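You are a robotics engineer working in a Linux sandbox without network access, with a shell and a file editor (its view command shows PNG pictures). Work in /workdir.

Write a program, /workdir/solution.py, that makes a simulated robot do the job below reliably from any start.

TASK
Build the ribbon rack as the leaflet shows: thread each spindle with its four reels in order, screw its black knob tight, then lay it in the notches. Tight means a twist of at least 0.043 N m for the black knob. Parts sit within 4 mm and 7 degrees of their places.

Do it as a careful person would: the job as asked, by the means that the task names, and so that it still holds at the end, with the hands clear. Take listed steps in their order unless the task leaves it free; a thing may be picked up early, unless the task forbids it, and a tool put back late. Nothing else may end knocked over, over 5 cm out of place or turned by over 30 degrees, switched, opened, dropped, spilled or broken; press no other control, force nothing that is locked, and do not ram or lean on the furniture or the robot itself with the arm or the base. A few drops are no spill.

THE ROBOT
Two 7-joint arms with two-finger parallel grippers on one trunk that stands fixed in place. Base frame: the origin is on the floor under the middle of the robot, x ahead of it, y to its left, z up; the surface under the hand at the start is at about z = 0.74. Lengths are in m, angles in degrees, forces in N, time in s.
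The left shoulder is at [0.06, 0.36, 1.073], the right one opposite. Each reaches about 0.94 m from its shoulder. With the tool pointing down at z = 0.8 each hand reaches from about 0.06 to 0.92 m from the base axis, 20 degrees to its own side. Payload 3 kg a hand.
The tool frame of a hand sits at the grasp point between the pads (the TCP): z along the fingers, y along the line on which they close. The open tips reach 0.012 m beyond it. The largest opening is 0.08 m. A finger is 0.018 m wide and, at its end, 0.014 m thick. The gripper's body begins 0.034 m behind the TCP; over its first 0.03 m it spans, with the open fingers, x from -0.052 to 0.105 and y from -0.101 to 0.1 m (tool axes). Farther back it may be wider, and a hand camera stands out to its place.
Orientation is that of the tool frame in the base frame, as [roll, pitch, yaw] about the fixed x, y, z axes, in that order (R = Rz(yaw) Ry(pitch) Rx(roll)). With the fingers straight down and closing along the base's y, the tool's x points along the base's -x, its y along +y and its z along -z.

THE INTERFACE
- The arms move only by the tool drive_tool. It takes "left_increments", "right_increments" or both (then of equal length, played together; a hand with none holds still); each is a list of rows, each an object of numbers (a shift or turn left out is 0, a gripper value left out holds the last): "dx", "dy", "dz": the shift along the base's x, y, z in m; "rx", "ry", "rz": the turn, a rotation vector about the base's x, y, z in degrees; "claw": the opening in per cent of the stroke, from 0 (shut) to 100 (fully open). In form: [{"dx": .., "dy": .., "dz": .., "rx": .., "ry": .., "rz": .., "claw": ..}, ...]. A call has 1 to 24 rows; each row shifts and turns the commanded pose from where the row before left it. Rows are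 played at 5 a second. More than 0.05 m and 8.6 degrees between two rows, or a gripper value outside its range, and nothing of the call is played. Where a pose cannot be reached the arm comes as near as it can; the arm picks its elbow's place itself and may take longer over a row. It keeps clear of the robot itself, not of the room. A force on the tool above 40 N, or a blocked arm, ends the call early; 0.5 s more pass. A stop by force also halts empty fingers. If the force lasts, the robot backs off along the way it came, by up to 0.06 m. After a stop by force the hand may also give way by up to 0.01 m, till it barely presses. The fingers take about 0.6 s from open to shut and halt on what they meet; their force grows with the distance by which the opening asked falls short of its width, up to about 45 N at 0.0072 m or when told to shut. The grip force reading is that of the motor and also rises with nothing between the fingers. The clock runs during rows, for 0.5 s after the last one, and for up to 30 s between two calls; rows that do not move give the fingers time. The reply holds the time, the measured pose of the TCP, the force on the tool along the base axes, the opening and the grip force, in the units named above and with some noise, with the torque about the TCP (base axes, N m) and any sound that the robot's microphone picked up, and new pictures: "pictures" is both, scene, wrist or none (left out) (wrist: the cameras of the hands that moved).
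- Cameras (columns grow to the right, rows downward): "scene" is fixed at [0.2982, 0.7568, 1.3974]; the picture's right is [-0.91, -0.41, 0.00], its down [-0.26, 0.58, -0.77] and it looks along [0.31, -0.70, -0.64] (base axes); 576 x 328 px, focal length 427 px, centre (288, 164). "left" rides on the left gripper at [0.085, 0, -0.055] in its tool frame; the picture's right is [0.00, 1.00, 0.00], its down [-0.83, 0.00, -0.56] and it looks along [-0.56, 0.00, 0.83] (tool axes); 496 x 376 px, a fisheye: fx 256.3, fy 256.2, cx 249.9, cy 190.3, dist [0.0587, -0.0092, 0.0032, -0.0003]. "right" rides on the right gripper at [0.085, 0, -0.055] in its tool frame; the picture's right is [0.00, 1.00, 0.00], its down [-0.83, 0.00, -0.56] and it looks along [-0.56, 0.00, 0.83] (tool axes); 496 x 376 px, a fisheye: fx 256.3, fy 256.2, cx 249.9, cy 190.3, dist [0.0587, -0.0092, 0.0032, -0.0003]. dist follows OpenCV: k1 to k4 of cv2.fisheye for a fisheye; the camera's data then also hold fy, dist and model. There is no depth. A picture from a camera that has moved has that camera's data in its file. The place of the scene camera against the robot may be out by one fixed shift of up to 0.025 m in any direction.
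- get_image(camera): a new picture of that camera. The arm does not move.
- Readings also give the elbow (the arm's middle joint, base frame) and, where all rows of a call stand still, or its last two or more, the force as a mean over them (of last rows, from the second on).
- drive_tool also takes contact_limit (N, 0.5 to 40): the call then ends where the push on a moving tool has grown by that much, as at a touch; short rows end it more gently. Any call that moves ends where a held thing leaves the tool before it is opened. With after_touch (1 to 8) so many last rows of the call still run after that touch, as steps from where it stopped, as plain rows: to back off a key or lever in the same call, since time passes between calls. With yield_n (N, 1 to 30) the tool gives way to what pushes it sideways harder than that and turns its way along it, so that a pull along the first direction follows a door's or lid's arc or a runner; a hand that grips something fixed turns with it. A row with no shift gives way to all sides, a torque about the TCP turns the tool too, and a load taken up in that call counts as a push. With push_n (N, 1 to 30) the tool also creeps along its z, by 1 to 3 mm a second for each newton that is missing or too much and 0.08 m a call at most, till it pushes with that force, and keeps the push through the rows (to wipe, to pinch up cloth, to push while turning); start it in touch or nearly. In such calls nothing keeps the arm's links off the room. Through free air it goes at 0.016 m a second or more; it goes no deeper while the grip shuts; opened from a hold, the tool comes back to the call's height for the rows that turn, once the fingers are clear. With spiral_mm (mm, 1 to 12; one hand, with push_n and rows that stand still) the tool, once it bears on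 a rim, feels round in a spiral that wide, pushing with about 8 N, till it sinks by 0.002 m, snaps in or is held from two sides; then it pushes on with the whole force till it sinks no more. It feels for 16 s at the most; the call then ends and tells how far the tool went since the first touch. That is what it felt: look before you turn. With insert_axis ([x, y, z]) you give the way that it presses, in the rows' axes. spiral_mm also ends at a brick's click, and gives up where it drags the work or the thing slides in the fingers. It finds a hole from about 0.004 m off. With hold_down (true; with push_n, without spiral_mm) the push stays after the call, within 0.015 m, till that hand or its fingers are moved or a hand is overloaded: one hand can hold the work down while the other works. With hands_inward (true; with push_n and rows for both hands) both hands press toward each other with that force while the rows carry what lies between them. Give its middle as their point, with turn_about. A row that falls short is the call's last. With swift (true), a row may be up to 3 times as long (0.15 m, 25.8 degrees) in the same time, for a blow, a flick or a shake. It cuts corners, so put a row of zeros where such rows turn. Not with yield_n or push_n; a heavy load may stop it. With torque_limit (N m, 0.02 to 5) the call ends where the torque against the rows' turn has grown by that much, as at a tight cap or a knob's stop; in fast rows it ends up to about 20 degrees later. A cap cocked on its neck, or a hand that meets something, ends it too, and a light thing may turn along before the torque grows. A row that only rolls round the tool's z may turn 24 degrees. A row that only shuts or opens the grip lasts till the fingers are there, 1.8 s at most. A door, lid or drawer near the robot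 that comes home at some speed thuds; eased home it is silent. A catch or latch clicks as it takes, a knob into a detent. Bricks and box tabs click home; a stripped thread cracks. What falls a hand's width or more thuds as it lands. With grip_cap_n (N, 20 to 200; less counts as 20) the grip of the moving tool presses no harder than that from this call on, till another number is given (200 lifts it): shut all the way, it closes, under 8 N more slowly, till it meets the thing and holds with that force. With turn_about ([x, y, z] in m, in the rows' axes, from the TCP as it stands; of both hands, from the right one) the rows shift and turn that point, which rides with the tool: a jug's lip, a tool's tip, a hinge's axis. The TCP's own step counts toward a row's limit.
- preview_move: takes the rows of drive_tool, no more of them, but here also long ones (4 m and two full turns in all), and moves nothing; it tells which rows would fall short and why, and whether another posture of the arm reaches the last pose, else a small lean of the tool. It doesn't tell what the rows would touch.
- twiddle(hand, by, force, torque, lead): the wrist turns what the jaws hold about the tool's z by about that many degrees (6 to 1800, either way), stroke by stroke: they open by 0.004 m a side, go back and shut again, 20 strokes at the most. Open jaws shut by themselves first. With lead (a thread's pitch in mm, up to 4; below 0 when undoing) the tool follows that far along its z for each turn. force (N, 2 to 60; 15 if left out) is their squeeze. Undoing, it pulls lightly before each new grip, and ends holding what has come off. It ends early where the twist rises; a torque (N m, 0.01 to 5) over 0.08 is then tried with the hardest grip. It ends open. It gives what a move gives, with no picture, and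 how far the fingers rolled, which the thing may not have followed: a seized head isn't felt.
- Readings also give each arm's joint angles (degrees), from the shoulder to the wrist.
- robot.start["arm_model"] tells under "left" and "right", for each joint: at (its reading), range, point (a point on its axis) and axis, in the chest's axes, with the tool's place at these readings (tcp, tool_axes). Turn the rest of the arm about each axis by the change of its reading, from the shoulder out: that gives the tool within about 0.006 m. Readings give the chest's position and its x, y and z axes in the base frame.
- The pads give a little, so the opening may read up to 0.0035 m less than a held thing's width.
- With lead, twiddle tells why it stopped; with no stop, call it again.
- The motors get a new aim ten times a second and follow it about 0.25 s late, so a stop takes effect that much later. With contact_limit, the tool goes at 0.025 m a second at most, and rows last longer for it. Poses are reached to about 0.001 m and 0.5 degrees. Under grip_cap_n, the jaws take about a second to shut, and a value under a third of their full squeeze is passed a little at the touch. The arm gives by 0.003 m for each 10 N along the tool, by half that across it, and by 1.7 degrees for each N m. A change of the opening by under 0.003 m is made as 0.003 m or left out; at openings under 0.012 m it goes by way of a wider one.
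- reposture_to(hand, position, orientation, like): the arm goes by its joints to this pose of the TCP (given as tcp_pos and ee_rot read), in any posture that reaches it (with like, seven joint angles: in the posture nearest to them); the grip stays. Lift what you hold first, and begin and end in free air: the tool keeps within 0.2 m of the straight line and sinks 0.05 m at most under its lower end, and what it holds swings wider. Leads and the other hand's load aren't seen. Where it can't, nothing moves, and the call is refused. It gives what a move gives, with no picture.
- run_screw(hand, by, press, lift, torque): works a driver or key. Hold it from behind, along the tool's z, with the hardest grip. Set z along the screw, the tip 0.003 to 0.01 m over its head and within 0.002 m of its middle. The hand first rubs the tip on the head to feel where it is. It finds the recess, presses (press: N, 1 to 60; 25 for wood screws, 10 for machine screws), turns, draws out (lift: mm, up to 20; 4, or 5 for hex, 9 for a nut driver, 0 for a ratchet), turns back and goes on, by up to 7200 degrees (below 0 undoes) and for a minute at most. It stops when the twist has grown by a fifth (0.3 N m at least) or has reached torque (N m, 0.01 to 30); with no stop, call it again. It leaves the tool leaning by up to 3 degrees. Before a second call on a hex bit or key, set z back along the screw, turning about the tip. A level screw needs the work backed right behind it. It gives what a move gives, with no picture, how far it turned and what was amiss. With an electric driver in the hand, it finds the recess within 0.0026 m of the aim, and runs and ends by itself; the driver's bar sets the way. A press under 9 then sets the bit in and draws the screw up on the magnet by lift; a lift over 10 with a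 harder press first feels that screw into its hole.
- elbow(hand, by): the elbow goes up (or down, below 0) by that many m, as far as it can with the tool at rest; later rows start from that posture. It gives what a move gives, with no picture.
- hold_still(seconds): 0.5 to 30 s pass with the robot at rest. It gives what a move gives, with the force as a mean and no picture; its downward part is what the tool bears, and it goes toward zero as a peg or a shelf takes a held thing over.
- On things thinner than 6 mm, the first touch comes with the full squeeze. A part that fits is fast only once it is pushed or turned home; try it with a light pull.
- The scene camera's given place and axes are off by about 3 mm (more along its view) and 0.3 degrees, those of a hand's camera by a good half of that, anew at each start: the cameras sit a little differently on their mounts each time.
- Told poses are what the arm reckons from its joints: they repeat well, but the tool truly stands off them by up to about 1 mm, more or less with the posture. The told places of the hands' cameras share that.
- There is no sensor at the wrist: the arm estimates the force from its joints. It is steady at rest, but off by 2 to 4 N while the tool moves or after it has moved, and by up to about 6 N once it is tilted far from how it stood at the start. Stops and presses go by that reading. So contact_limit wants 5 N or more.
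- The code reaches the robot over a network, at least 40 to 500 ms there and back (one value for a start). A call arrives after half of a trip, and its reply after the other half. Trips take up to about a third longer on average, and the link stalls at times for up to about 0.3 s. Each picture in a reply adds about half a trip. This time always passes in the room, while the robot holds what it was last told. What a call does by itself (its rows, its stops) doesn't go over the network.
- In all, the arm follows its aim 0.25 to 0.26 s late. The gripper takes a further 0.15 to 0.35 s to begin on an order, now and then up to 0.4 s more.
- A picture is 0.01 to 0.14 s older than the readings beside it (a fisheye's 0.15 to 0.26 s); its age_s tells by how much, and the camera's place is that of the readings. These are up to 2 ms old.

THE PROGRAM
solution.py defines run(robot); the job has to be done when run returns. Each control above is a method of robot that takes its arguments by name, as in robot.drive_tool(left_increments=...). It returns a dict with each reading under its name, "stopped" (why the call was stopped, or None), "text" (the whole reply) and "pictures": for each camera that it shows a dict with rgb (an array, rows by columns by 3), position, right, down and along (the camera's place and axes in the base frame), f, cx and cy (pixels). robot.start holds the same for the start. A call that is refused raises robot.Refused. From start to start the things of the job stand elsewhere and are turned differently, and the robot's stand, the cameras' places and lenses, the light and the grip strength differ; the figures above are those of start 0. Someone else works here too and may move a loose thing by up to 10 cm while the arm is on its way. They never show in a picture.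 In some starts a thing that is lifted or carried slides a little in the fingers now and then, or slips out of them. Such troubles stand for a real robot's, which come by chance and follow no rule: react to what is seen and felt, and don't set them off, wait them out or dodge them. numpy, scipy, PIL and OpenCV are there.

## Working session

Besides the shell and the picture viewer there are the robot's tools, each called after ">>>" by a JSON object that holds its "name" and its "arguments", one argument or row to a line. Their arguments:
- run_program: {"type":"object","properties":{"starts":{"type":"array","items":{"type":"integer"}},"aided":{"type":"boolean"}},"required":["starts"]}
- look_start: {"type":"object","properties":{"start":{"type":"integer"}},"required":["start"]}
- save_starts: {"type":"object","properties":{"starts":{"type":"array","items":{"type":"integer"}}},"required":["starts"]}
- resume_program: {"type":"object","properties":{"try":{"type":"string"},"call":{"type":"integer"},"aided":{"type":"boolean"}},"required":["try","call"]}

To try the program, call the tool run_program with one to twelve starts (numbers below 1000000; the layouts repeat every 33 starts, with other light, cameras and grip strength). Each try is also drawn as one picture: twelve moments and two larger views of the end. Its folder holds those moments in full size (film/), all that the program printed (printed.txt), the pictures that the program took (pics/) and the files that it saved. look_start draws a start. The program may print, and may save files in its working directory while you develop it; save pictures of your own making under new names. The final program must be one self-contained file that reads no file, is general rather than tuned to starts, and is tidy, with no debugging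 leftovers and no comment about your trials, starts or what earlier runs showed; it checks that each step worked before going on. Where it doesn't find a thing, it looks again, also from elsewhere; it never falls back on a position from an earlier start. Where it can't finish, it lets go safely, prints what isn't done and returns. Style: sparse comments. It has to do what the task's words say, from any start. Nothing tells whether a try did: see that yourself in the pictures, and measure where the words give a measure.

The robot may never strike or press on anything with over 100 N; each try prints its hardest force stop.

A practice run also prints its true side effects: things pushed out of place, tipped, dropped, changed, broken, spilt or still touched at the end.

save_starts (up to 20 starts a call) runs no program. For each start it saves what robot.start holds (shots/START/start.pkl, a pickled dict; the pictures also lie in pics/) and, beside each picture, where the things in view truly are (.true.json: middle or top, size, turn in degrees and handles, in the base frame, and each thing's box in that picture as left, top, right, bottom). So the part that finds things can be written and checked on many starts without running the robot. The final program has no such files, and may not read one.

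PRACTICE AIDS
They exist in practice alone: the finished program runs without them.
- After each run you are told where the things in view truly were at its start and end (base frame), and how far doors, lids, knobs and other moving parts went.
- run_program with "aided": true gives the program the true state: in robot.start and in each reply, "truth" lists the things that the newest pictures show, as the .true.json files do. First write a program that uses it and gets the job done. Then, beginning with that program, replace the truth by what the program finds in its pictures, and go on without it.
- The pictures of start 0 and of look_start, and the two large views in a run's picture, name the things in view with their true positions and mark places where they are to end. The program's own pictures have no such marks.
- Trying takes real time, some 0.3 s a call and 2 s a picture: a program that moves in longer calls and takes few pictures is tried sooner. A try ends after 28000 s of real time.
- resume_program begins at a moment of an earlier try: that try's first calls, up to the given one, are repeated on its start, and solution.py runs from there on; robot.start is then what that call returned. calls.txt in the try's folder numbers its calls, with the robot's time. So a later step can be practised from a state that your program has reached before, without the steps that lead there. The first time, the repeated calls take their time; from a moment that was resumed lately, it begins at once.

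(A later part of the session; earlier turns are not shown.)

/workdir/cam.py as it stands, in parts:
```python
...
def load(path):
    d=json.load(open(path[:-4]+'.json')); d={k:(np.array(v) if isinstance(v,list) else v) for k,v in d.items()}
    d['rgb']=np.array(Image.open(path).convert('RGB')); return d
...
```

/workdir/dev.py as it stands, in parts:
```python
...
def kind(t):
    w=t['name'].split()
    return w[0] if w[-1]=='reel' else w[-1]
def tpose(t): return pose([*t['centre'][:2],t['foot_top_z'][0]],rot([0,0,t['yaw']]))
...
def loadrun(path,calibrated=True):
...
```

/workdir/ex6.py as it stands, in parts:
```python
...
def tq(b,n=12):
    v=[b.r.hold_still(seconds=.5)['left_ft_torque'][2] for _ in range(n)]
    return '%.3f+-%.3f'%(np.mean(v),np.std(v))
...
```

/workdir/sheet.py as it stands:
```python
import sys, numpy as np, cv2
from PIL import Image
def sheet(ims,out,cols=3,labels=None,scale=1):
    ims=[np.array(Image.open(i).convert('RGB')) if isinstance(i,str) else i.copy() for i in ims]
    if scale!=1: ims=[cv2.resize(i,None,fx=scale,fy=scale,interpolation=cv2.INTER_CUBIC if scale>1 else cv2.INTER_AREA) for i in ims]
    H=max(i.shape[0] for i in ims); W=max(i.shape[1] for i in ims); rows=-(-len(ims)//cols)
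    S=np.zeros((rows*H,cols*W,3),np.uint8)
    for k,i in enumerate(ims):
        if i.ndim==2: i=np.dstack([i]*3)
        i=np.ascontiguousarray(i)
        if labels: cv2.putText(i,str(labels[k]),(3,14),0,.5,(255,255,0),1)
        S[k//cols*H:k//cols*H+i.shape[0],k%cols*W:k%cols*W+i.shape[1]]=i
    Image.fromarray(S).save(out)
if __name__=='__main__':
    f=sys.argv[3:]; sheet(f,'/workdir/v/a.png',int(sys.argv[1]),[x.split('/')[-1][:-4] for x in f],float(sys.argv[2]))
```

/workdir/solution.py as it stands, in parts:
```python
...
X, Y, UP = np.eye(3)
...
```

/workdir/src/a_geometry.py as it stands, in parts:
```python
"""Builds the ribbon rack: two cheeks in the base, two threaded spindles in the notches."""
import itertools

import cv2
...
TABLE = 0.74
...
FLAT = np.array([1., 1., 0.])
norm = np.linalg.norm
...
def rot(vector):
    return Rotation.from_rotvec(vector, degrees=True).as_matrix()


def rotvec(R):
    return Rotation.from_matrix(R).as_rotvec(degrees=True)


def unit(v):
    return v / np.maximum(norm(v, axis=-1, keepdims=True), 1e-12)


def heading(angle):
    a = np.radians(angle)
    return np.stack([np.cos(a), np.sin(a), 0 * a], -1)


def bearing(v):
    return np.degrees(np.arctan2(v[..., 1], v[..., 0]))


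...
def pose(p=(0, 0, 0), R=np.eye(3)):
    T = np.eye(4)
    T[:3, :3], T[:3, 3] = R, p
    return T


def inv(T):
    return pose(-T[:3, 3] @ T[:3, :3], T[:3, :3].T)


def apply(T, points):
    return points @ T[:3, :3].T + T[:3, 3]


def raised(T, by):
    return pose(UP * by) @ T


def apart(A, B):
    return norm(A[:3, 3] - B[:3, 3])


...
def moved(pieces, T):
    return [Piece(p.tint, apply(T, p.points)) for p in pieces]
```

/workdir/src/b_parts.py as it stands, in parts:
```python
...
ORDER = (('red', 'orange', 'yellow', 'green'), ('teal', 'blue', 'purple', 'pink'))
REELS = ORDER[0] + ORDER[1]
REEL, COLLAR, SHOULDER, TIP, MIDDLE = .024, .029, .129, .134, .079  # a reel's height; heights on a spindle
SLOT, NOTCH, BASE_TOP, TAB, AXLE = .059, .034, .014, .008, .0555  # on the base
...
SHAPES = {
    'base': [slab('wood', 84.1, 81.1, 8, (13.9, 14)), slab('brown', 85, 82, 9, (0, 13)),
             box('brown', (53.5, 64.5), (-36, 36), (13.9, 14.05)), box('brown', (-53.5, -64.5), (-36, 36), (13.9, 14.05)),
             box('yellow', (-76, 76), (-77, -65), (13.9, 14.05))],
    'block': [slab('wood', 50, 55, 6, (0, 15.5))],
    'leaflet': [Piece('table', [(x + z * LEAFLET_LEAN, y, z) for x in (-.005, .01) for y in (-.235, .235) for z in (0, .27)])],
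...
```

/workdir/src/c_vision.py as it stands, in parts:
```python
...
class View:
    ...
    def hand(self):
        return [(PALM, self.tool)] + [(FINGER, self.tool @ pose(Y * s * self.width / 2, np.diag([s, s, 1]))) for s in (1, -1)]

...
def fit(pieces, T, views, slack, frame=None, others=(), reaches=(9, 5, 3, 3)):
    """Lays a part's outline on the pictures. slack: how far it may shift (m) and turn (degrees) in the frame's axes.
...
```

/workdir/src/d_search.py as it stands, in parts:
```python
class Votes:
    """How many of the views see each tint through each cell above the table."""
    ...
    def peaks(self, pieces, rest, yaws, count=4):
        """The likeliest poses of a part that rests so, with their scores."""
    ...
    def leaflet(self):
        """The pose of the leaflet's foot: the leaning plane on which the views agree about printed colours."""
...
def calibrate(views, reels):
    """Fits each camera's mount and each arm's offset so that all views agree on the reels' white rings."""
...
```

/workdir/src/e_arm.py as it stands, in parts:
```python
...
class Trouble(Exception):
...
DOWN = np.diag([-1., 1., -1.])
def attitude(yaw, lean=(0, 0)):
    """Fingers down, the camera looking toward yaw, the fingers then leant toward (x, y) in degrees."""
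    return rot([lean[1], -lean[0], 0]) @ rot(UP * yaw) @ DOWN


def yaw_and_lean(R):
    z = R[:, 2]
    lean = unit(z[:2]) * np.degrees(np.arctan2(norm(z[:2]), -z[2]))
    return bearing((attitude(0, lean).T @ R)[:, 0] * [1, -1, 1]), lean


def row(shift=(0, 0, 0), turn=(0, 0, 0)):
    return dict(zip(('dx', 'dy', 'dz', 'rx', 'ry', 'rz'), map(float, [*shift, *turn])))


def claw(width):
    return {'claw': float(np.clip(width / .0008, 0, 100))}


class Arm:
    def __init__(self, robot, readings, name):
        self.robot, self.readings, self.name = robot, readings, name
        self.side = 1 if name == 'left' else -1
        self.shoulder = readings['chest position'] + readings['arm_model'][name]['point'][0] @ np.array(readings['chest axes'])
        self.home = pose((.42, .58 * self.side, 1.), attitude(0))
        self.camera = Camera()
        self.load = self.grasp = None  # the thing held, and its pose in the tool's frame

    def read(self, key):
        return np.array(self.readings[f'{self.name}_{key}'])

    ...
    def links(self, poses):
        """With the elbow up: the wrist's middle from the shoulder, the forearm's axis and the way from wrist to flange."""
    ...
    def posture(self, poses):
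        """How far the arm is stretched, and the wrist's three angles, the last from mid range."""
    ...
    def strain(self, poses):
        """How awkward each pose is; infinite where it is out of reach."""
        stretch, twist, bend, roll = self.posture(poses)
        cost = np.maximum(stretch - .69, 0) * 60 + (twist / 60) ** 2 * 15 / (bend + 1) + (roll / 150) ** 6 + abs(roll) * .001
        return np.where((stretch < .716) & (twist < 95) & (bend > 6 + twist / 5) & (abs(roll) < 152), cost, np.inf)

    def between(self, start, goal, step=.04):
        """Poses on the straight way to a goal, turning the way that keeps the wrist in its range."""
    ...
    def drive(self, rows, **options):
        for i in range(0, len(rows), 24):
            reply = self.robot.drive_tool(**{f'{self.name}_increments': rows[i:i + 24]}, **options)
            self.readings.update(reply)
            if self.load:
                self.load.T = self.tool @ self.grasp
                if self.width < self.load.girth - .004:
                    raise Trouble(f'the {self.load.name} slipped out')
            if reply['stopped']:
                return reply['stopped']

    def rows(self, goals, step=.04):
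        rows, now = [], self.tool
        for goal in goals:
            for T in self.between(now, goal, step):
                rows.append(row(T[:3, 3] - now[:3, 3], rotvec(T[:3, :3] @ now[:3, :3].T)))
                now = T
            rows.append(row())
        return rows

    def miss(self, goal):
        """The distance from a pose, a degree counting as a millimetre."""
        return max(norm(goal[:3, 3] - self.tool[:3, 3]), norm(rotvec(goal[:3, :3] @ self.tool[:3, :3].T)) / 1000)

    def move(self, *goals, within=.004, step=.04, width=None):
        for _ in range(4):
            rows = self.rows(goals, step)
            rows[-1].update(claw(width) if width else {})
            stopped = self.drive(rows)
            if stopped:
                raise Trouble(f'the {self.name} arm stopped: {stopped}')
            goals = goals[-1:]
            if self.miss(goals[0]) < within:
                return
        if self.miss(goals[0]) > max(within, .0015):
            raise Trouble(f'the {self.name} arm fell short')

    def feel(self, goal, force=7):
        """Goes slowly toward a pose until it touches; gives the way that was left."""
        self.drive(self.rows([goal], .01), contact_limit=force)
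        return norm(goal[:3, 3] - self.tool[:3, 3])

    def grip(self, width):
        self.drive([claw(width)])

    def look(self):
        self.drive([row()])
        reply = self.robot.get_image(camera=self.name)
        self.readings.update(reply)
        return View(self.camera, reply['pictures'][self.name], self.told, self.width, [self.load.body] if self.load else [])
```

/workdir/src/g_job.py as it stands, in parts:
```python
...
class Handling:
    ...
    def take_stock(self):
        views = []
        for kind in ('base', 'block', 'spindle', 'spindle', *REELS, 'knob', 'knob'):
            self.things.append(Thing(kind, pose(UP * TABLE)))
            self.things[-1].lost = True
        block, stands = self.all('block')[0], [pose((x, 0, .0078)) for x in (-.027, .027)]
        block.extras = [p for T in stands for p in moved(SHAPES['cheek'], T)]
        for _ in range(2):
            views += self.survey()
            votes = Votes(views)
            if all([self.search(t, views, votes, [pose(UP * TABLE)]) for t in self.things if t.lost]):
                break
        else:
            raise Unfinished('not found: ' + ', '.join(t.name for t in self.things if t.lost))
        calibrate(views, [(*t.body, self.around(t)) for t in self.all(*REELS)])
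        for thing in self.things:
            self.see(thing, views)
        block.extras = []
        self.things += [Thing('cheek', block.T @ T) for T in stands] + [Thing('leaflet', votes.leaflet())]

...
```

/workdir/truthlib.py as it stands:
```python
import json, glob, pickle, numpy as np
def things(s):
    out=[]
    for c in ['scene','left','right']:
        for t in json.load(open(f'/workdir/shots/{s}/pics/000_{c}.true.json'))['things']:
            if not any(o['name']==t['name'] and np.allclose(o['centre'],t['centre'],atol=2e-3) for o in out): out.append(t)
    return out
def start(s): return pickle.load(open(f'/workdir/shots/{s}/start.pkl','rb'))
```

View /workdir/v/a.png

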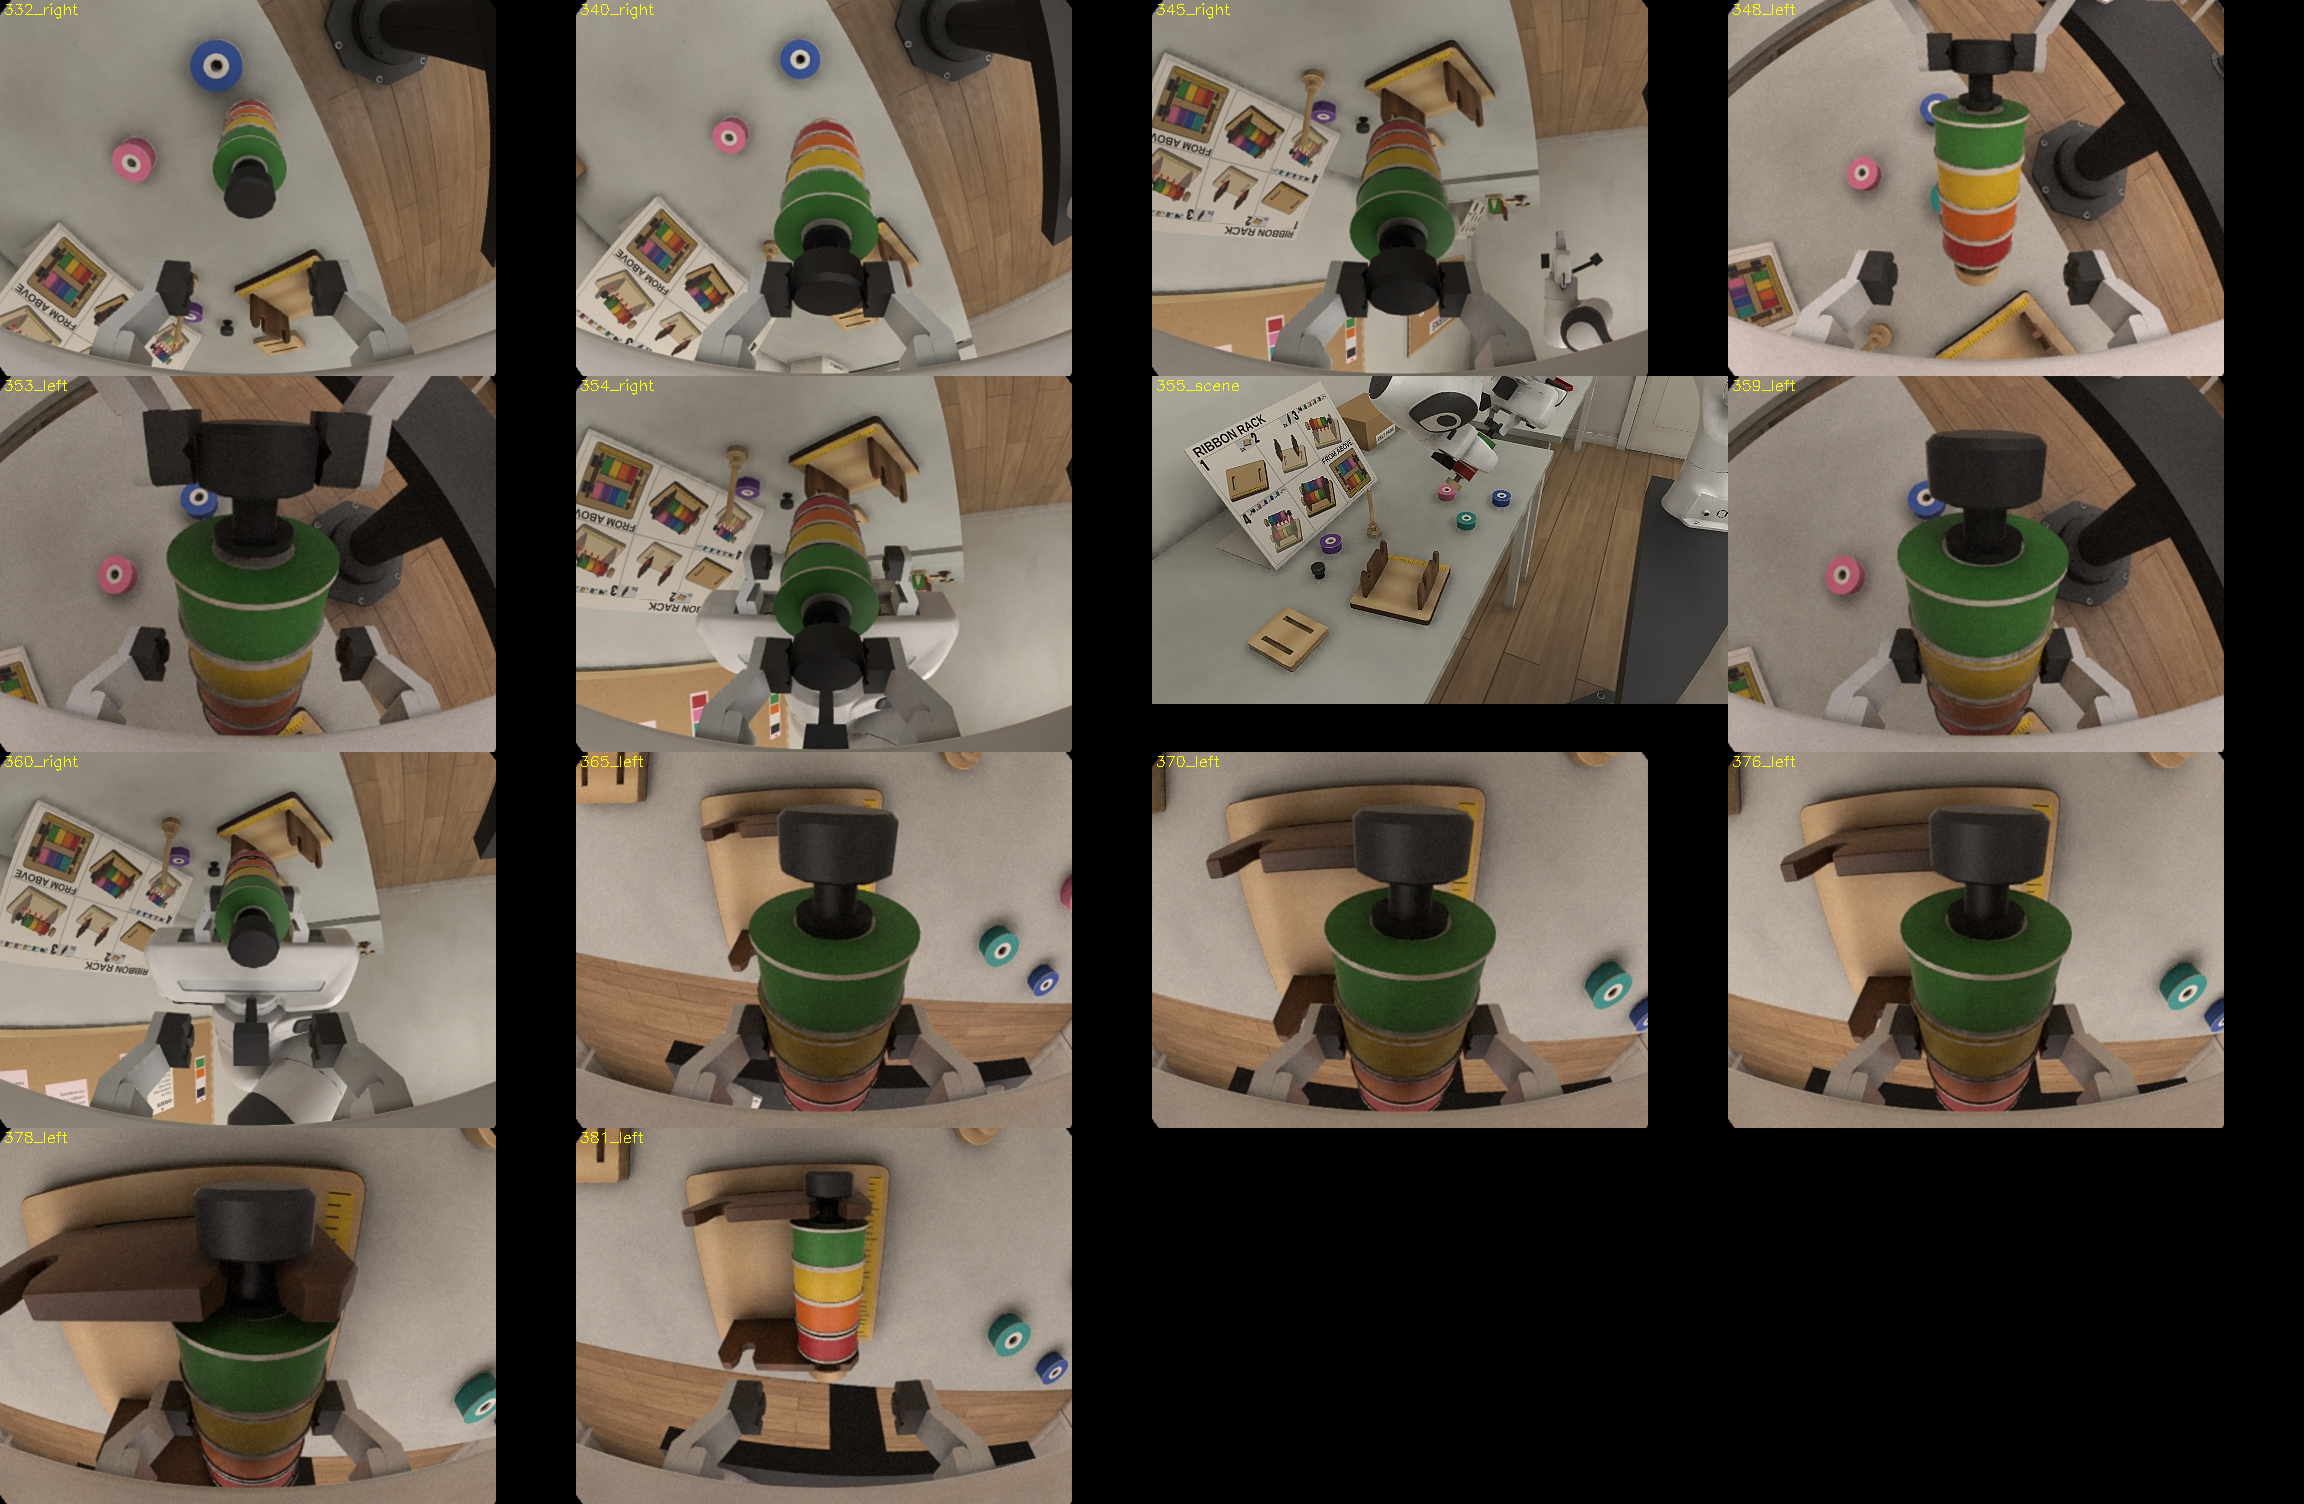

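```bash
cd /workdir && grep -n -i -B1 -A2 "left the tool" runs/013_start1/printed.txt runs/013_start1/calls.txt | cut -c1-400 | head -20; python3 - <<'E'
from dev import *
from truthlib import things, start
for s in (3,9,23,31):
    print(s)
    for t in things(s):
        c=np.array(t['centre']); print('   ',t['name'],c,t['yaw'],'D %.3f %.3f'%(np.hypot(c[0]-.06,c[1]-.36),np.hypot(c[0]-.06,c[1]+.36)))
print([s for s in range(33) if any('leaflet' in t['name'] for t in things(s))])
for r in ('014_start0','014_start3'):
    L,_=loadrun(r); print([ (t['name'],t['centre'],t['yaw']) for l in L for t in l['all'] if 'leaflet' in t['name']][:1])
class R: pass
r=R(); r.start=start(0); A=[Arm(r,r.start,n) for n in ('left','right')]
for M in ((.56,0,.96),(.62,0,.96),(.68,0,.96),(.62,0,.9),(.62,.08,.96),(.62,-.08,.96),(.68,.08,.9)):
    out=[]
    for phi in (60,75,90,105,120):
        d=heading(phi); a=(UP-d)/2**.5
        G=pose(np.array(M)+a*.08,attitude(phi,45*d[:2])); 
        out.append('%.1f/%.1f,%.1f'%(A[1].strain(G),*[A[0].strain(pose(M,attitude(phi+k,-45*d[:2]))) for k in (0,180)]))
    print(M,out)
E
```

```text
runs/013_start1/printed.txt-1-SHORT left [0.787 0.416 0.766] [0.7874 0.4161 0.7688] stopped in row 2 (left hand): the force on the tool changed by as much as was asked; the commanded pose now lies on the row's line, as far along as the tool got ["stopped in row 2 (left hand): the force on the tool changed by as much as was asked; the commanded pose now lies on the row's line, as far along as the t
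runs/013_start1/printed.txt:2:SHORT right [ 0.628 -0.154  0.93 ] [ 0.6273 -0.1545  0.9282] stopped in row 5 (right hand): the held thing left the tool; the commanded pose is now the measured one ['heard: thud', 'stopped in row 5 (right hand): the held thing left the tool; the commanded pose is now the measured one']
3
    rack base [0.583 0.185 0.747] -5.0 D 0.552 0.755
    notched cheek [0.781 0.296 0.783] -87.0 D 0.724 0.975
    notched cheek [0.784 0.242 0.783] -87.0 D 0.734 0.942
    wooden spindle [0.651 0.334 0.807] -34.0 D 0.592 0.912
    red ribbon reel [ 0.639 -0.194  0.752] -151.0 D 0.801 0.602
    orange ribbon reel [ 0.524 -0.103  0.752] -33.0 D 0.655 0.530
    yellow ribbon reel [ 0.755 -0.137  0.752] -41.0 D 0.854 0.730
    green ribbon reel [ 0.734 -0.241  0.752] -146.0 D 0.903 0.684
    wooden spindle [0.773 0.145 0.807] 32.0 D 0.745 0.874
    teal ribbon reel [ 0.602 -0.321  0.752] -81.0 D 0.870 0.543
    blue ribbon reel [0.693 0.032 0.752] -31.0 D 0.713 0.745
    purple ribbon reel [ 0.618 -0.059  0.752] -83.0 D 0.698 0.634
    pink ribbon reel [ 0.81  -0.013  0.752] 120.0 D 0.838 0.826
    black knob [0.559 0.421 0.755] 168.0 D 0.503 0.927
    black knob [0.901 0.33  0.755] 164.0 D 0.842 1.088
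9
    rack base [0.73  0.14  0.747] -90.0 D 0.705 0.836
    notched cheek [0.796 0.331 0.783] -94.0 D 0.737 1.010
    notched cheek [0.792 0.277 0.783] -94.0 D 0.737 0.970
    wooden spindle [0.535 0.157 0.807] 50.0 D 0.517 0.702
    red ribbon reel [ 0.731 -0.312  0.752] -80.0 D 0.950 0.673
    orange ribbon reel [ 0.6   -0.234  0.752] -43.0 D 0.803 0.555
    yellow ribbon reel [ 0.733 -0.027  0.752] 143.0 D 0.776 0.751
    green ribbon reel [ 0.642 -0.042  0.752] 162.0 D 0.707 0.663
    wooden spindle [0.681 0.415 0.807] -82.0 D 0.623 0.993
    teal ribbon reel [ 0.828 -0.038  0.752] -178.0 D 0.865 0.833
    blue ribbon reel [0.553 0.034 0.752] -74.0 D 0.591 0.631
    purple ribbon reel [ 0.915 -0.134  0.752] -77.0 D 0.987 0.884
    pink ribbon reel [ 0.637 -0.14   0.752] -97.0 D 0.763 0.618
    black knob [0.62  0.263 0.755] 141.0 D 0.568 0.838
    black knob [0.687 0.315 0.755] -141.0 D 0.629 0.921
    cheek block [0.794 0.304 0.748] -94.0 D 0.736 0.990
23
    rack base [ 0.8   -0.004  0.747] 115.0 D 0.825 0.821
    notched cheek [0.831 0.237 0.783] -90.0 D 0.781 0.975
    notched cheek [0.831 0.183 0.783] -90.0 D 0.791 0.943
    wooden spindle [0.677 0.276 0.807] 138.0 D 0.623 0.886
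    red ribbon reel [ 0.859 -0.277  0.752] -58.0 D 1.022 0.803
    orange ribbon reel [ 0.7   -0.291  0.752] 100.0 D 0.913 0.644
    yellow ribbon reel [ 0.573 -0.019  0.752] 106.0 D 0.638 0.616
    green ribbon reel [ 0.8   -0.374  0.752] -150.0 D 1.042 0.740
    wooden spindle [0.626 0.052 0.807] -78.0 D 0.644 0.700
    teal ribbon reel [ 0.679 -0.375  0.752] -146.0 D 0.961 0.619
    blue ribbon reel [0.551 0.086 0.752] 152.0 D 0.562 0.663
    purple ribbon reel [ 0.609 -0.209  0.752] 175.0 D 0.791 0.569
    pink ribbon reel [ 0.783 -0.18   0.752] -22.0 D 0.902 0.745
    black knob [0.615 0.22  0.755] -161.0 D 0.572 0.803
    black knob [0.721 0.204 0.755] -34.0 D 0.679 0.869
    cheek block [0.831 0.21  0.748] -90.0 D 0.785 0.959
31
    rack base [0.73  0.04  0.747] -90.0 D 0.742 0.780
    notched cheek [0.75  0.264 0.783] -69.0 D 0.697 0.930
    notched cheek [0.77  0.214 0.783] -69.0 D 0.725 0.913
    wooden spindle [0.616 0.273 0.807] -116.0 D 0.563 0.843
    red ribbon reel [ 0.866 -0.087  0.752] -33.0 D 0.922 0.851
    orange ribbon reel [ 0.777 -0.115  0.752] 76.0 D 0.860 0.758
    yellow ribbon reel [ 0.673 -0.127  0.752] 76.0 D 0.783 0.656
    green ribbon reel [0.878 0.074 0.752] 43.0 D 0.867 0.926
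    wooden spindle [0.632 0.185 0.807] 10.0 D 0.598 0.790
    teal ribbon reel [ 0.578 -0.125  0.752] -104.0 D 0.710 0.569
    blue ribbon reel [ 0.639 -0.248  0.752] -123.0 D 0.840 0.590
    purple ribbon reel [ 0.821 -0.21   0.752] -39.0 D 0.951 0.776
    pink ribbon reel [0.596 0.004 0.752] 76.0 D 0.643 0.648
    black knob [0.564 0.341 0.755] 72.0 D 0.504 0.863
    black knob [0.549 0.269 0.755] 160.0 D 0.497 0.797
    cheek block [0.76  0.239 0.748] -69.0 D 0.710 0.921
[]
[('leaflet', [0.985, 0.075, 0.873], -91.0)]
[('leaflet', [0.993, 0.07, 0.873], -88.0)]
(0.56, 0, 0.96) ['inf/0.4,0.3', '0.7/0.5,0.4', '0.4/0.8,0.6', '0.3/1.4,1.1', '0.2/inf,inf']
(0.62, 0, 0.96) ['inf/0.4,0.2', '0.6/0.5,0.3', '0.4/0.7,0.5', '0.2/1.2,0.8', '0.2/inf,inf']
(0.68, 0, 0.96) ['1.0/0.4,0.2', '0.5/0.5,0.3', '0.3/0.7,0.4', '0.2/1.1,0.6', '0.2/inf,inf']
(0.62, 0, 0.9) ['inf/0.3,0.3', '0.8/0.5,0.4', '0.4/0.8,0.6', '0.3/1.3,1.1', '0.2/inf,inf']
(0.62, 0.08, 0.96) ['inf/0.3,0.2', '0.7/0.4,0.3', '0.4/0.6,0.4', '0.3/1.0,0.7', '0.2/inf,inf']
(0.62, -0.08, 0.96) ['1.0/0.4,0.2', '0.5/0.6,0.3', '0.3/0.9,0.5', '0.2/1.5,0.9', '0.2/inf,inf']
(0.68, 0.08, 0.9) ['inf/0.3,0.2', '0.7/0.4,0.3', '0.4/0.6,0.4', '0.2/0.9,0.7', '0.2/1.8,1.4']
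```

```bash
cd /workdir && cp -r src src_old && python3 - <<'E'
import re
p='src/e_arm.py'; s=open(p).read()
s=s.replace("""        self.load = self.grasp = None  # the thing held, and its pose in the tool's frame
""","""        self.load = self.grasp = self.grip = None  # the thing held, its pose in the tool's frame and the grip on it
""")
s=s.replace("""            if self.load:
                self.load.T = self.tool @ self.grasp
                if self.width < self.load.girth - .004:
                    raise Trouble(f'the {self.load.name} slipped out')
            if reply['stopped']:
                return reply['stopped']
""","""            if self.load:
                self.load.T = self.tool @ self.grasp
                if self.width < self.grip.girth - .004 or 'left the tool' in (reply['stopped'] or ''):
                    thing, self.load = self.load, None
                    thing.lost = True
                    raise Trouble(f'the {thing.name} slipped out')
            if reply['stopped']:
                return reply['stopped']

    def lift_elbow(self):
        wrist, elbow = unit(self.links(self.tool)[0]), self.read('elbow') - self.shoulder
        if abs(unit(elbow - wrist * (elbow @ wrist)) @ unit(np.cross(UP, wrist))) > .25:
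            with contextlib.suppress(self.robot.Refused):
                self.readings.update(self.robot.elbow(hand=self.name, by=.2))
""")
s=s.replace("""                raise Trouble(f'the {self.name} arm stopped: {stopped}')
            goals = goals[-1:]
""","""                raise Trouble(f'the {self.name} arm stopped: {stopped}')
            if len(rows) > 4:
                self.lift_elbow()
            goals = goals[-1:]
""")
s=s.replace("def feel(self, goal, force=7):","def feel(self, goal, force=8):")
s=s.replace("""    def grip(self, width):
        self.drive([claw(width)])
""","""    def jaws(self, width):
        self.drive([claw(width)])
""")
open(p,'w').write(s)
p='src/a_geometry.py'; s=open(p).read()
s=s.replace("import itertools\n","import contextlib\nimport itertools\n")
open(p,'w').write(s)
E
cat > src/f_plan.py <<'E'


# ---------------------------------------------------------------- things and grips

# boxes round the hand by their corners, for y > 0; the first two ride with the finger
HAND = np.array([[(-10.5, 0, -5), (10.5, 15, 12)], [(-10.5, 0, -34), (10.5, 27, -5)], [(-24, 0, -50), (24, 102, -34)],
                 [(-33, 0, -110), (33, 102, -50)], [(-54, 0, -110), (0, 21, -42)], [(30, 0, -110), (113, 18, -44)],
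                 [(-55, 0, -260), (55, 55, -110)]]) / 1000
ROUND = np.array([pose(R=rot(UP * a)) for a in range(0, 360, 10)])
ANGLES = (0, 10, -10, 20, -20, 30, 38, 45, 52, -35, -45, -55)


def hand_boxes(width):
    boxes = HAND.copy()
    boxes[:2, :, 1] += width / 2
    return boxes


def fill(boxes, count):
    """Points through the boxes and their mirror images."""
    steps = np.array(list(itertools.product(np.linspace(0, 1, count), repeat=3)))
    points = (boxes[:, :1] + (boxes[:, 1:] - boxes[:, :1]) * steps).reshape(-1, 3)
    return np.vstack([points, points * [1, -1, 1]])


def distance(boxes, T, points):
    """From the boxes at a pose, and their mirror images, to the nearest of the points."""
    local = apply(inv(T), points)[:, None]
    local[..., 1] = abs(local[..., 1])
    return (np.maximum(np.maximum(boxes[:, 0] - local, local - boxes[:, 1]), 0) ** 2).sum(-1).min(initial=1) ** .5


class Grip:
    """A tool pose in a part's frame, the part's width there and how much the grip is disliked."""

    def __init__(self, girth, T, cost=0):
        self.girth, self.T, self.cost = girth, T, cost
        self.opening = min(girth * 1.1 + .016, .08)

    def turned(self, turn):
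        return Grip(self.girth, turn @ self.T, self.cost)


def grip_at(girth, height, angle, shift=0, back=0, turn=0):
    """A grip near a part's axis, the fingers swung by angle from the top about their closing line."""
    T = pose(R=rot(UP * turn)) @ pose((shift, 0, height), rot(Y * angle) @ DOWN) @ pose(-UP * back)
    return Grip(girth, T, 20 * abs(shift) + 200 * back)


BY_KNOB = grip_at(.029, SHOULDER + .027, 0)
BY_REELS = [Grip(.049, grip_at(0, COLLAR + 2 * REEL, 90 + a, shift=.006).T @ pose(R=rot(UP * turn)), turn / 400 + abs(a) / 20)
            for a in (0, 15, -15) for turn in (0, 180)]
BY_EDGES = [Grip(.062, pose((.0085, y, .039), rot(Y * -90) @ rot(UP * a)), 1) for y in (.048, -.048) for a in (90, -90)]


class Thing:
    def __init__(self, kind, T):
        self.kind, self.T = kind, T
        self.name = kind + ' reel' * (kind in REELS)
        self.core, self.extras, self.lost = SHAPES[kind], [], False
        self.turns, self.tilts, grips = ROUND, [0], []  # the poses that look alike, and the ways it can rest
        if kind == 'cheek':
            self.turns, self.tilts = ROUND[::18], [0, 90]
            grips = [grip_at(.009, .058, a, s, turn=90) for a in ANGLES for s in (0, .016, -.016, .05, -.05)] + BY_EDGES
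        elif kind == 'spindle':
            self.tilts = [0, 96.3]
            grips = [grip_at(.01, .11, a) for a in ANGLES] + [grip_at(.01, .06, a, back=.008) for a in (55, -55)]
        elif kind == 'knob':
            self.tilts = [0, 90, 180]
            grips = [grip_at(.029, .025, a, back=b) for a in (*ANGLES, 135, -135) for b in (0, .005, .009)]
        elif kind in REELS:
            self.turns, self.tilts = np.vstack([ROUND, pose(UP * REEL, rot(Y * 180)) @ ROUND]), [0, 90]
            grips = [grip_at(.049, .02, a, back=b) for a in ANGLES for b in (0, .005)]
        points = apply(inv(T), self.cloud)
        self.grips = [grip for grip in grips if distance(HAND[2:], grip.T, points) > .004]

    @property
    def body(self):
        return self.core + self.extras, self.T

    @property
    def cloud(self):
        return apply(self.T, np.vstack([p.cloud for p in self.core + self.extras]))

    @property
    def upright(self):
        return (self.T @ self.turns)[:, 2, 2].max() > .99

    @property
    def plain(self):
        """Whether it looks the same from all sides."""
        return abs(self.T[2, 2]) > .99 and self.kind not in ('base', 'block', 'cheek')

    def resting(self, tilt):
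        T = pose(R=rot(Y * tilt))
        corners = apply(T, np.vstack([p.points for p in self.core + self.extras]))
        return pose(UP * (TABLE - corners[:, 2].min()) - (corners.min(0) + corners.max(0)) * FLAT / 2) @ T


def room(arm, poses, width, points, load=None):
    """The gap between the hand, with its wrist and its load, and the points, at each pose; none if it meets the table."""
    boxes = hand_boxes(width)
    if load:
        cloud = apply(arm.grasp @ inv(load.T), load.cloud)
        boxes = np.vstack([boxes, [[cloud.min(0) * [1, 0, 1], np.maximum(cloud.max(0), cloud.min(0) * [1, -1, 1])]]])
    lowest = (poses[:, 2, :3] @ fill(boxes, 2).T).min(1) + poses[:, 2, 3]
    gaps = np.where(lowest > TABLE + .0005, 1., 0.)
    wrist, forearm, _ = arm.links(poses)
    for k in np.flatnonzero(gaps):
        near = points[norm(points - poses[k, :3, 3], axis=1) < .2 + .25 * norm(poses[k, :2, 2])]
        limb = arm.shoulder + wrist[k] - forearm[k] * np.array([0, .08, .16])[:, None]
        gaps[k] = min(distance(boxes, poses[k], near), norm(near[:, None] - limb, axis=-1).min(initial=1) - .075)
    return gaps


def cheapest(arm, poses, width, points, bound=np.inf):
    """The cost and index of the best pose for the hand to come down to."""
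    lean = np.degrees(np.arccos(np.clip(-poses[:, 2, 2], -1, 1)))
    costs = np.where(lean < 57, arm.strain(poses) + (lean / 25) ** 2 + lean / 40 + (poses[:, 2, 1] / .07) ** 2, np.inf)
    best = bound, None
    for k in np.argsort(costs):
        if costs[k] >= best[0]:
            break
        way = np.array([raised(poses[k], h) for h in ((0, .025, .05, .08) if lean[k] > 5 else (0,))])
        gap = room(arm, way, width, points).min()
        if gap > .004:
            best = min(best, (costs[k] + (max(.025 - gap, 0) / .01) ** 2, k), key=lambda b: b[0])
    return best if best[1] is not None else (np.inf, None)


def meeting(giver, held, taker, grip):
    """The cost and the giver's tool pose for holding a thing out so that the taker can get a grip on it."""
    relative = inv(held.T) @ grip.T
    if not -.5 < relative[2, 2] < .7:
        return np.inf, None
    boxes, points = hand_boxes(grip.opening), fill(hand_boxes(held.opening), 6)
    gap = min(distance(boxes, relative @ pose(-UP * back), points) for back in (0, .03))
    up, across = -unit(UP + relative[:3, 2]), unit(relative[:3, 2] - UP)
    level = pose(R=np.array([across, np.cross(up, across), up])) @ pose(-relative[:3, 3])
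    poses = np.array([pose((x, .04, .965), rot(UP * (90 * giver.side + a))) @ level for x in (.62, .68) for a in range(-30, 31, 15)])
    costs = giver.strain(poses) + taker.strain(poses @ relative) + (max(.025 - gap, 0) / .01) ** 2 + 10 * abs(poses[:, 2, 1])
    return costs.min() if gap > .004 else np.inf, poses[costs.argmin()]
E
cat > src/g_handling.py <<'E'


# ---------------------------------------------------------------- finding, lifting and putting down

# hand poses for looking over the table, for the left arm: x, y, z, yaw, forward lean
SURVEY = ((.55, .42, 1.02, 0, 0), (.72, .40, 1., 0, 0), (.70, .12, 1., 0, 0), (.66, -.06, .96, -80, 0),
          (.62, .04, .97, -170, 22), (.56, -.04, .96, 50, 0), (.55, .14, 1.02, 0, 0))
FOUND = .5


class Handling:
    def __init__(self, robot):
        readings = dict(robot.start)
        self.arms = [Arm(robot, readings, name) for name in ('left', 'right')]
        self.things, self.surveys = [], 0

    def all(self, *kinds):
        return [t for t in self.things if t.kind in kinds]

    def other(self, arm):
        return self.arms[arm is self.arms[0]]

    def holder(self, thing):
        return next((arm for arm in self.arms if arm.load is thing), None)

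    def obstacles(self, *but):
        return np.vstack([np.empty((0, 3))] + [t.cloud for t in self.things if t not in but and not self.holder(t)])

    def around(self, thing):
        return [t.body for t in self.things if t is not thing and t.kind != 'leaflet' and not t.lost and apart(t.T, thing.T) < .3]

    def travel(self, arm, goal, width=None):
        """Up, across as low as is safe, and down."""
        if not self.other(arm).load and goal is not arm.home:
            self.park(self.other(arm))
        start, points = arm.tool, self.obstacles()
        for z in max(start[2, 3], goal[2, 3]) + np.arange(0, .2, .012):
            first, last = raised(start, z - start[2, 3]), raised(goal, z - goal[2, 3])
            way = np.array([first] + arm.between(first, last, .02))
            if room(arm, way, max(arm.width, width or 0), points, arm.load).min() > .018:
                break
        arm.move(*[first] * int(apart(first, start) > .003), last, width=width)
        if apart(last, goal) > .001:
            arm.move(goal)

    def park(self, arm):
        if arm.miss(arm.home) > .02:
            self.travel(arm, arm.home)

    def see(self, thing, views, T=None):
        """Corrects a resting thing's pose from pictures; tells whether it was there."""
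        slack = .006, .006, 0, 0, 0, 0 if thing.plain else 4
        T, quality, _ = fit(thing.body[0], thing.T if T is None else T, views, slack, others=self.around(thing))
        if quality > FOUND:
            thing.T = T
        return quality > FOUND

    def expect(self, thing, view):
        before = thing.T
        if not self.see(thing, [view]) or apart(thing.T, before) > .008:
            raise Trouble(f'the {thing.name} is not where it was')

    def survey(self):
        """Pictures of the whole table, from other places each time; a hand with a load looks alone."""
        views, aside = [], heading(130 * self.surveys) * .025 * bool(self.surveys)
        self.surveys += 1
        for arm in [arm for arm in self.arms if arm.load] or self.arms:
            hang = apply(arm.grasp @ inv(arm.load.T), arm.load.cloud)[:, 2].max() if arm.load else 0
            for x, y, z, yaw, lean in SURVEY:
                goal = pose(aside + (x, y * arm.side, max(z, .93 + hang)), attitude(yaw * arm.side, (lean, 0)))
                self.travel(arm, goal, None if arm.load else .08)
                views.append(arm.look())
        return views

    def search(self, thing, views, votes, tilts):
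        """Looks for a lost thing where the votes suggest it: flat on the table, or else on something or askew."""
        last, best, core = thing.T, (FOUND, None), thing.core[0]
        alike = [apply(t.T, p.centre) for t in self.things if not t.lost for p in t.body[0] if p.tint == core.tint and abs(p.radius - core.radius) < 1e-4]
        starts = []
        for tilt in tilts:
            thing.T = thing.resting(tilt)
            starts += [T for _, T in votes.peaks(*thing.body, np.arange(0, 1 if thing.plain else 360, 6))]
        for heights, give, handicap in (((0,), 0, 0), ((0, .012, .024), 1, .08)):
            for T, height in itertools.product(starts, heights):
                thing.T = raised(T, height)
                slack = .006, .006, .005 * give, 6 * give, 6 * give, 0 if thing.plain else 4
                T, quality, _ = fit(*thing.body, views, slack, others=self.around(thing))
                if quality - handicap > best[0] and all(norm(apply(T, core.centre) - p) > .015 for p in alike):
                    best = quality - handicap, T
            if best[0] > .66:
                break
        thing.lost = best[1] is None
        thing.T = last if thing.lost else best[1]
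        if not thing.plain and len(thing.turns) > 2:
            thing.T = thing.T @ pose(R=rot(UP * bearing(thing.T[2, :3])))

    def plan(self, thing, goal, target=None, without=None, grips=None):
        """The cheapest (cost, arm, grip) that takes a thing from where it is to a goal pose on a target."""
        best, here, there = (np.inf, None, None), self.obstacles(thing, without), self.obstacles(thing, without, target)
        for grip, arm in itertools.product(grips or thing.grips, self.arms):
            options, cost = thing.turns @ grip.T, grip.cost + .3 * (arm.miss(arm.home) < .02)
            if goal is not None:
                cost += cheapest(arm, goal @ options, grip.opening, there, best[0] - cost)[0]
            if cost < best[0]:
                first, k = cheapest(arm, thing.T @ options, grip.opening, here, best[0] - cost)
                if k is not None:
                    best = cost + first, arm, grip.turned(thing.turns[k])
        return best

    def plan_pass(self, giver, held, thing, goal, target):
        """The cheapest (cost, giver's tool pose, taker's grip) for passing a thing to the hand that can take it to a goal."""
        best, taker, there = (np.inf, None, None), self.other(giver), self.obstacles(thing, target)
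        for grip in thing.grips:
            last = grip.cost + cheapest(taker, goal @ thing.turns @ grip.T, grip.opening, there, best[0])[0]
            for option in map(grip.turned, thing.turns if last < best[0] else []):
                cost, T = meeting(giver, held, taker, option)
                if cost + last < best[0]:
                    best = cost + last, T, option
        return best

    def plan_relay(self, thing, goal, target):
        """The cheapest (cost, arm, grip) for lifting a thing that is then passed to the other hand."""
        best, here = (np.inf, None, None), self.obstacles(thing)
        for grip, arm in itertools.product(thing.grips, self.arms):
            for turns in [thing.turns] if len(thing.turns) > 2 else thing.turns[:, None]:
                cost, k = cheapest(arm, thing.T @ turns @ grip.T, grip.opening, here, best[0] - grip.cost)
                if k is not None:
                    cost += grip.cost + self.plan_pass(arm, grip.turned(turns[k]), thing, goal, target)[0]
                    best = min(best, (cost, arm, grip.turned(turns[k])), key=lambda b: b[0])
        return best

    def reach(self, arm, goal, target):
        """Of the load's poses that look like a goal, the one that the hand reaches best, if any."""
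        goals = goal @ arm.load.turns
        k = cheapest(arm, goals @ inv(arm.grasp), arm.grip.opening, self.obstacles(target))[1]
        return None if k is None else goals[k]

    def close_on(self, arm, thing, grip):
        tool = thing.T @ grip.T
        if arm.feel(tool, 10) > .004:
            raise Trouble(f'the fingers met something beside the {thing.name}')
        arm.move(tool, within=.0006)
        arm.jaws(0)
        if abs(arm.width - grip.girth) > .003:
            arm.jaws(grip.opening)
            raise Trouble(f'the {thing.name} is not between the fingers')

    def pick(self, arm, thing, grip):
        rise = max(thing.cloud[:, 2].max() + .032 - (thing.T @ grip.T)[2, 3], .035)
        self.travel(arm, raised(thing.T @ grip.T, rise), grip.opening)
        self.expect(thing, arm.look())
        self.close_on(arm, thing, grip)
        self.expect(thing, arm.look())
        arm.load, arm.grasp, arm.grip = thing, inv(arm.tool) @ thing.T, grip

    def check_grasp(self, arm, view):
        """Measures how the load now sits in the fingers."""
        thing, best = arm.load, (FOUND, None)
        pieces = [p for p in thing.body[0] if p in thing.core or p.tint == 'black']  # reels slide along a spindle
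        rest = [p for p in thing.extras if p not in pieces]
        for drop in (0, .005, .01, .016):
            T = raised(thing.T, -drop)
            T, quality, _ = fit(pieces, T, [view], (.003, .0005, .004, .3, 2, .5), view.tool, [(rest, T)])
            if quality > best[0] + .03:
                best = quality, T
            if best[0] > .8:
                break
        if best[1] is None:
            raise Trouble(f'the {thing.name} has moved in the fingers')
        arm.grasp, thing.T = inv(view.tool) @ best[1], best[1]

    def hand_over(self, giver, tool, grip):
        thing, taker = giver.load, self.other(giver)
        self.travel(giver, tool)
        self.check_grasp(giver, giver.look())
        ready = thing.T @ grip.T @ pose(-UP * .065)
        self.travel(taker, pose(Y * taker.side * .13) @ ready, grip.opening)
        taker.move(ready)
        view = taker.look()
        T, quality, _ = fit(*thing.body, [view], (.002, .002, .002, 1.5, 1.5, 1.5), thing.T @ grip.T)
        if quality < .4 or giver.width < giver.grip.girth - .004:
            raise Trouble(f'the {thing.name} is not where it was held out')
        thing.T = T
        self.close_on(taker, thing, grip)
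        taker.load, taker.grasp, taker.grip = thing, inv(taker.tool) @ thing.T, grip
        giver.load = None
        giver.jaws(giver.grip.opening)
        back = giver.tool @ pose(-UP * .06)
        giver.move(back, pose(Y * giver.side * .1) @ back)
        self.park(giver)

    def lift(self, thing, goal, target=None, grips=None):
        """Gets a thing into a hand that can take it to a goal; gives that arm, if there is one."""
        for arm in self.arms:
            if arm.load and arm.load is not thing:
                self.shift(arm.load, False)
        arm, long = self.holder(thing), thing.kind == 'cheek' or thing.name == 'threaded spindle'
        if not arm:
            _, arm, grip = self.plan(thing, goal, target, grips=grips)
            if not arm and long:
                _, arm, grip = self.plan_relay(thing, goal, target)
            if not arm:
                return None
            self.pick(arm, thing, grip)
        if self.reach(arm, goal, target) is not None:
            return arm
        if long:
            _, tool, grip = self.plan_pass(arm, Grip(arm.grip.girth, inv(arm.grasp)), thing, goal, target)
            if grip:
                self.hand_over(arm, tool, grip)
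                return self.other(arm)

    def lower(self, arm, goal, target, clear, beyond=.002):
        """Carries the load over a goal pose, measures it and the target there, and lowers it from a clear height."""
        thing, frame = arm.load, target or Thing('block', pose())
        seat = inv(frame.T) @ goal
        for aside in (0, .0012, -.0012):
            self.travel(arm, raised(frame.T @ seat, clear + .035) @ inv(arm.grasp))
            view = arm.look()
            self.check_grasp(arm, view)
            if target:
                self.expect(target, view)
            tool = frame.T @ pose(X * aside) @ seat @ inv(arm.grasp)
            arm.move(raised(tool, clear), within=.0004, step=.02)
            arm.feel(raised(tool, -beyond))
            if arm.tool[2, 3] - tool[2, 3] < .003:
                return
            arm.move(raised(tool, clear + .01), step=.02)
        raise Trouble(f'the {thing.name} catches on its way down')

    def let_go(self, arm, opening=None):
        """Opens and draws back; gives a view of what was left."""
        thing, arm.load = arm.load, None
        arm.jaws(opening or arm.grip.opening)
        back = arm.tool @ pose(-UP * .02)
        arm.move(back, raised(back, max(thing.cloud[:, 2].max() + .045 - back[2, 3], .02)), step=.02)
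        return arm.look()

    def spots(self, thing, shared, away=None):
        """Free places on the table, the best first; shared: both hands reach them."""
        stays = thing.upright and not self.holder(thing)
        grid = np.stack(np.meshgrid(np.arange(.52, .84, .01), np.arange(-.5, .55, .01), 0), -1).reshape(-1, 3)
        grid = np.vstack([grid, thing.T[:3, 3] * FLAT])
        reach = np.array([norm((grid - arm.shoulder) * FLAT, axis=1) for arm in self.arms])
        reach = reach.max(0) if shared else reach.min(0)
        cost = np.where(reach < .775, (np.maximum(.62 - grid[:, 0], 0) / .06) ** 2 + np.maximum(reach - .75, 0) * 20, np.inf)
        for other in self.things:
            if other is not thing:
                cloud = other.cloud
                gap = cKDTree(cloud * FLAT).query(grid)[0]
                wanted = .15 if other is away else .1 if cloud[:, 2].max() > TABLE + .05 else .07 if other.grips else .04
                cost += np.where(gap > .035, (np.maximum(wanted - gap, 0) / .025) ** 2, np.inf)
        cost += norm(grid - thing.T[:3, 3] * FLAT, axis=1)
        cost[-1] -= 1.5 * stays
        found = []
        for k in np.argsort(cost):
            if np.isfinite(cost[k]) and len(found) < 6 and all(norm(grid[k] - spot) > .04 for spot in found):
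                found.append(grid[k])
        return found

    def shift(self, thing, shared, away=None):
        """Stands a thing on a free place, unless it is on one; what is upside down is first laid on its side."""
        spots = self.spots(thing, shared, away)
        goals = [pose(spot + UP * TABLE) for spot in spots]
        if thing.T[2, 2] < -.9 and not thing.upright:
            goals = [pose(spot, rot(UP * yaw)) @ thing.resting(90) for spot in spots for yaw in range(0, 360, 90)]
        for goal in goals:
            if thing.upright and not self.holder(thing) and apart(goal, thing.T) < .004:
                return
            arm = self.lift(thing, goal)
            if arm:
                self.lower(arm, self.reach(arm, goal, None), None, .008)
                view = self.let_go(arm)
                thing.T = goal
                return self.expect(thing, view)
        raise Trouble(f'no way to move the {thing.name} to a free place')

    def fetch(self, thing, goal, target, grips=None):
        """Lifts a thing for a goal, if need be after standing it up, clearing the way or bringing it nearer."""
        if thing.lost or target.lost:
            raise Trouble(f'the {(thing if thing.lost else target).name} is not found')
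        for _ in range(5):
            if thing.kind in (*REELS, 'knob') and not thing.upright:
                self.shift(thing, True)
                continue
            arm = self.lift(thing, goal, target, grips)
            if arm:
                return arm
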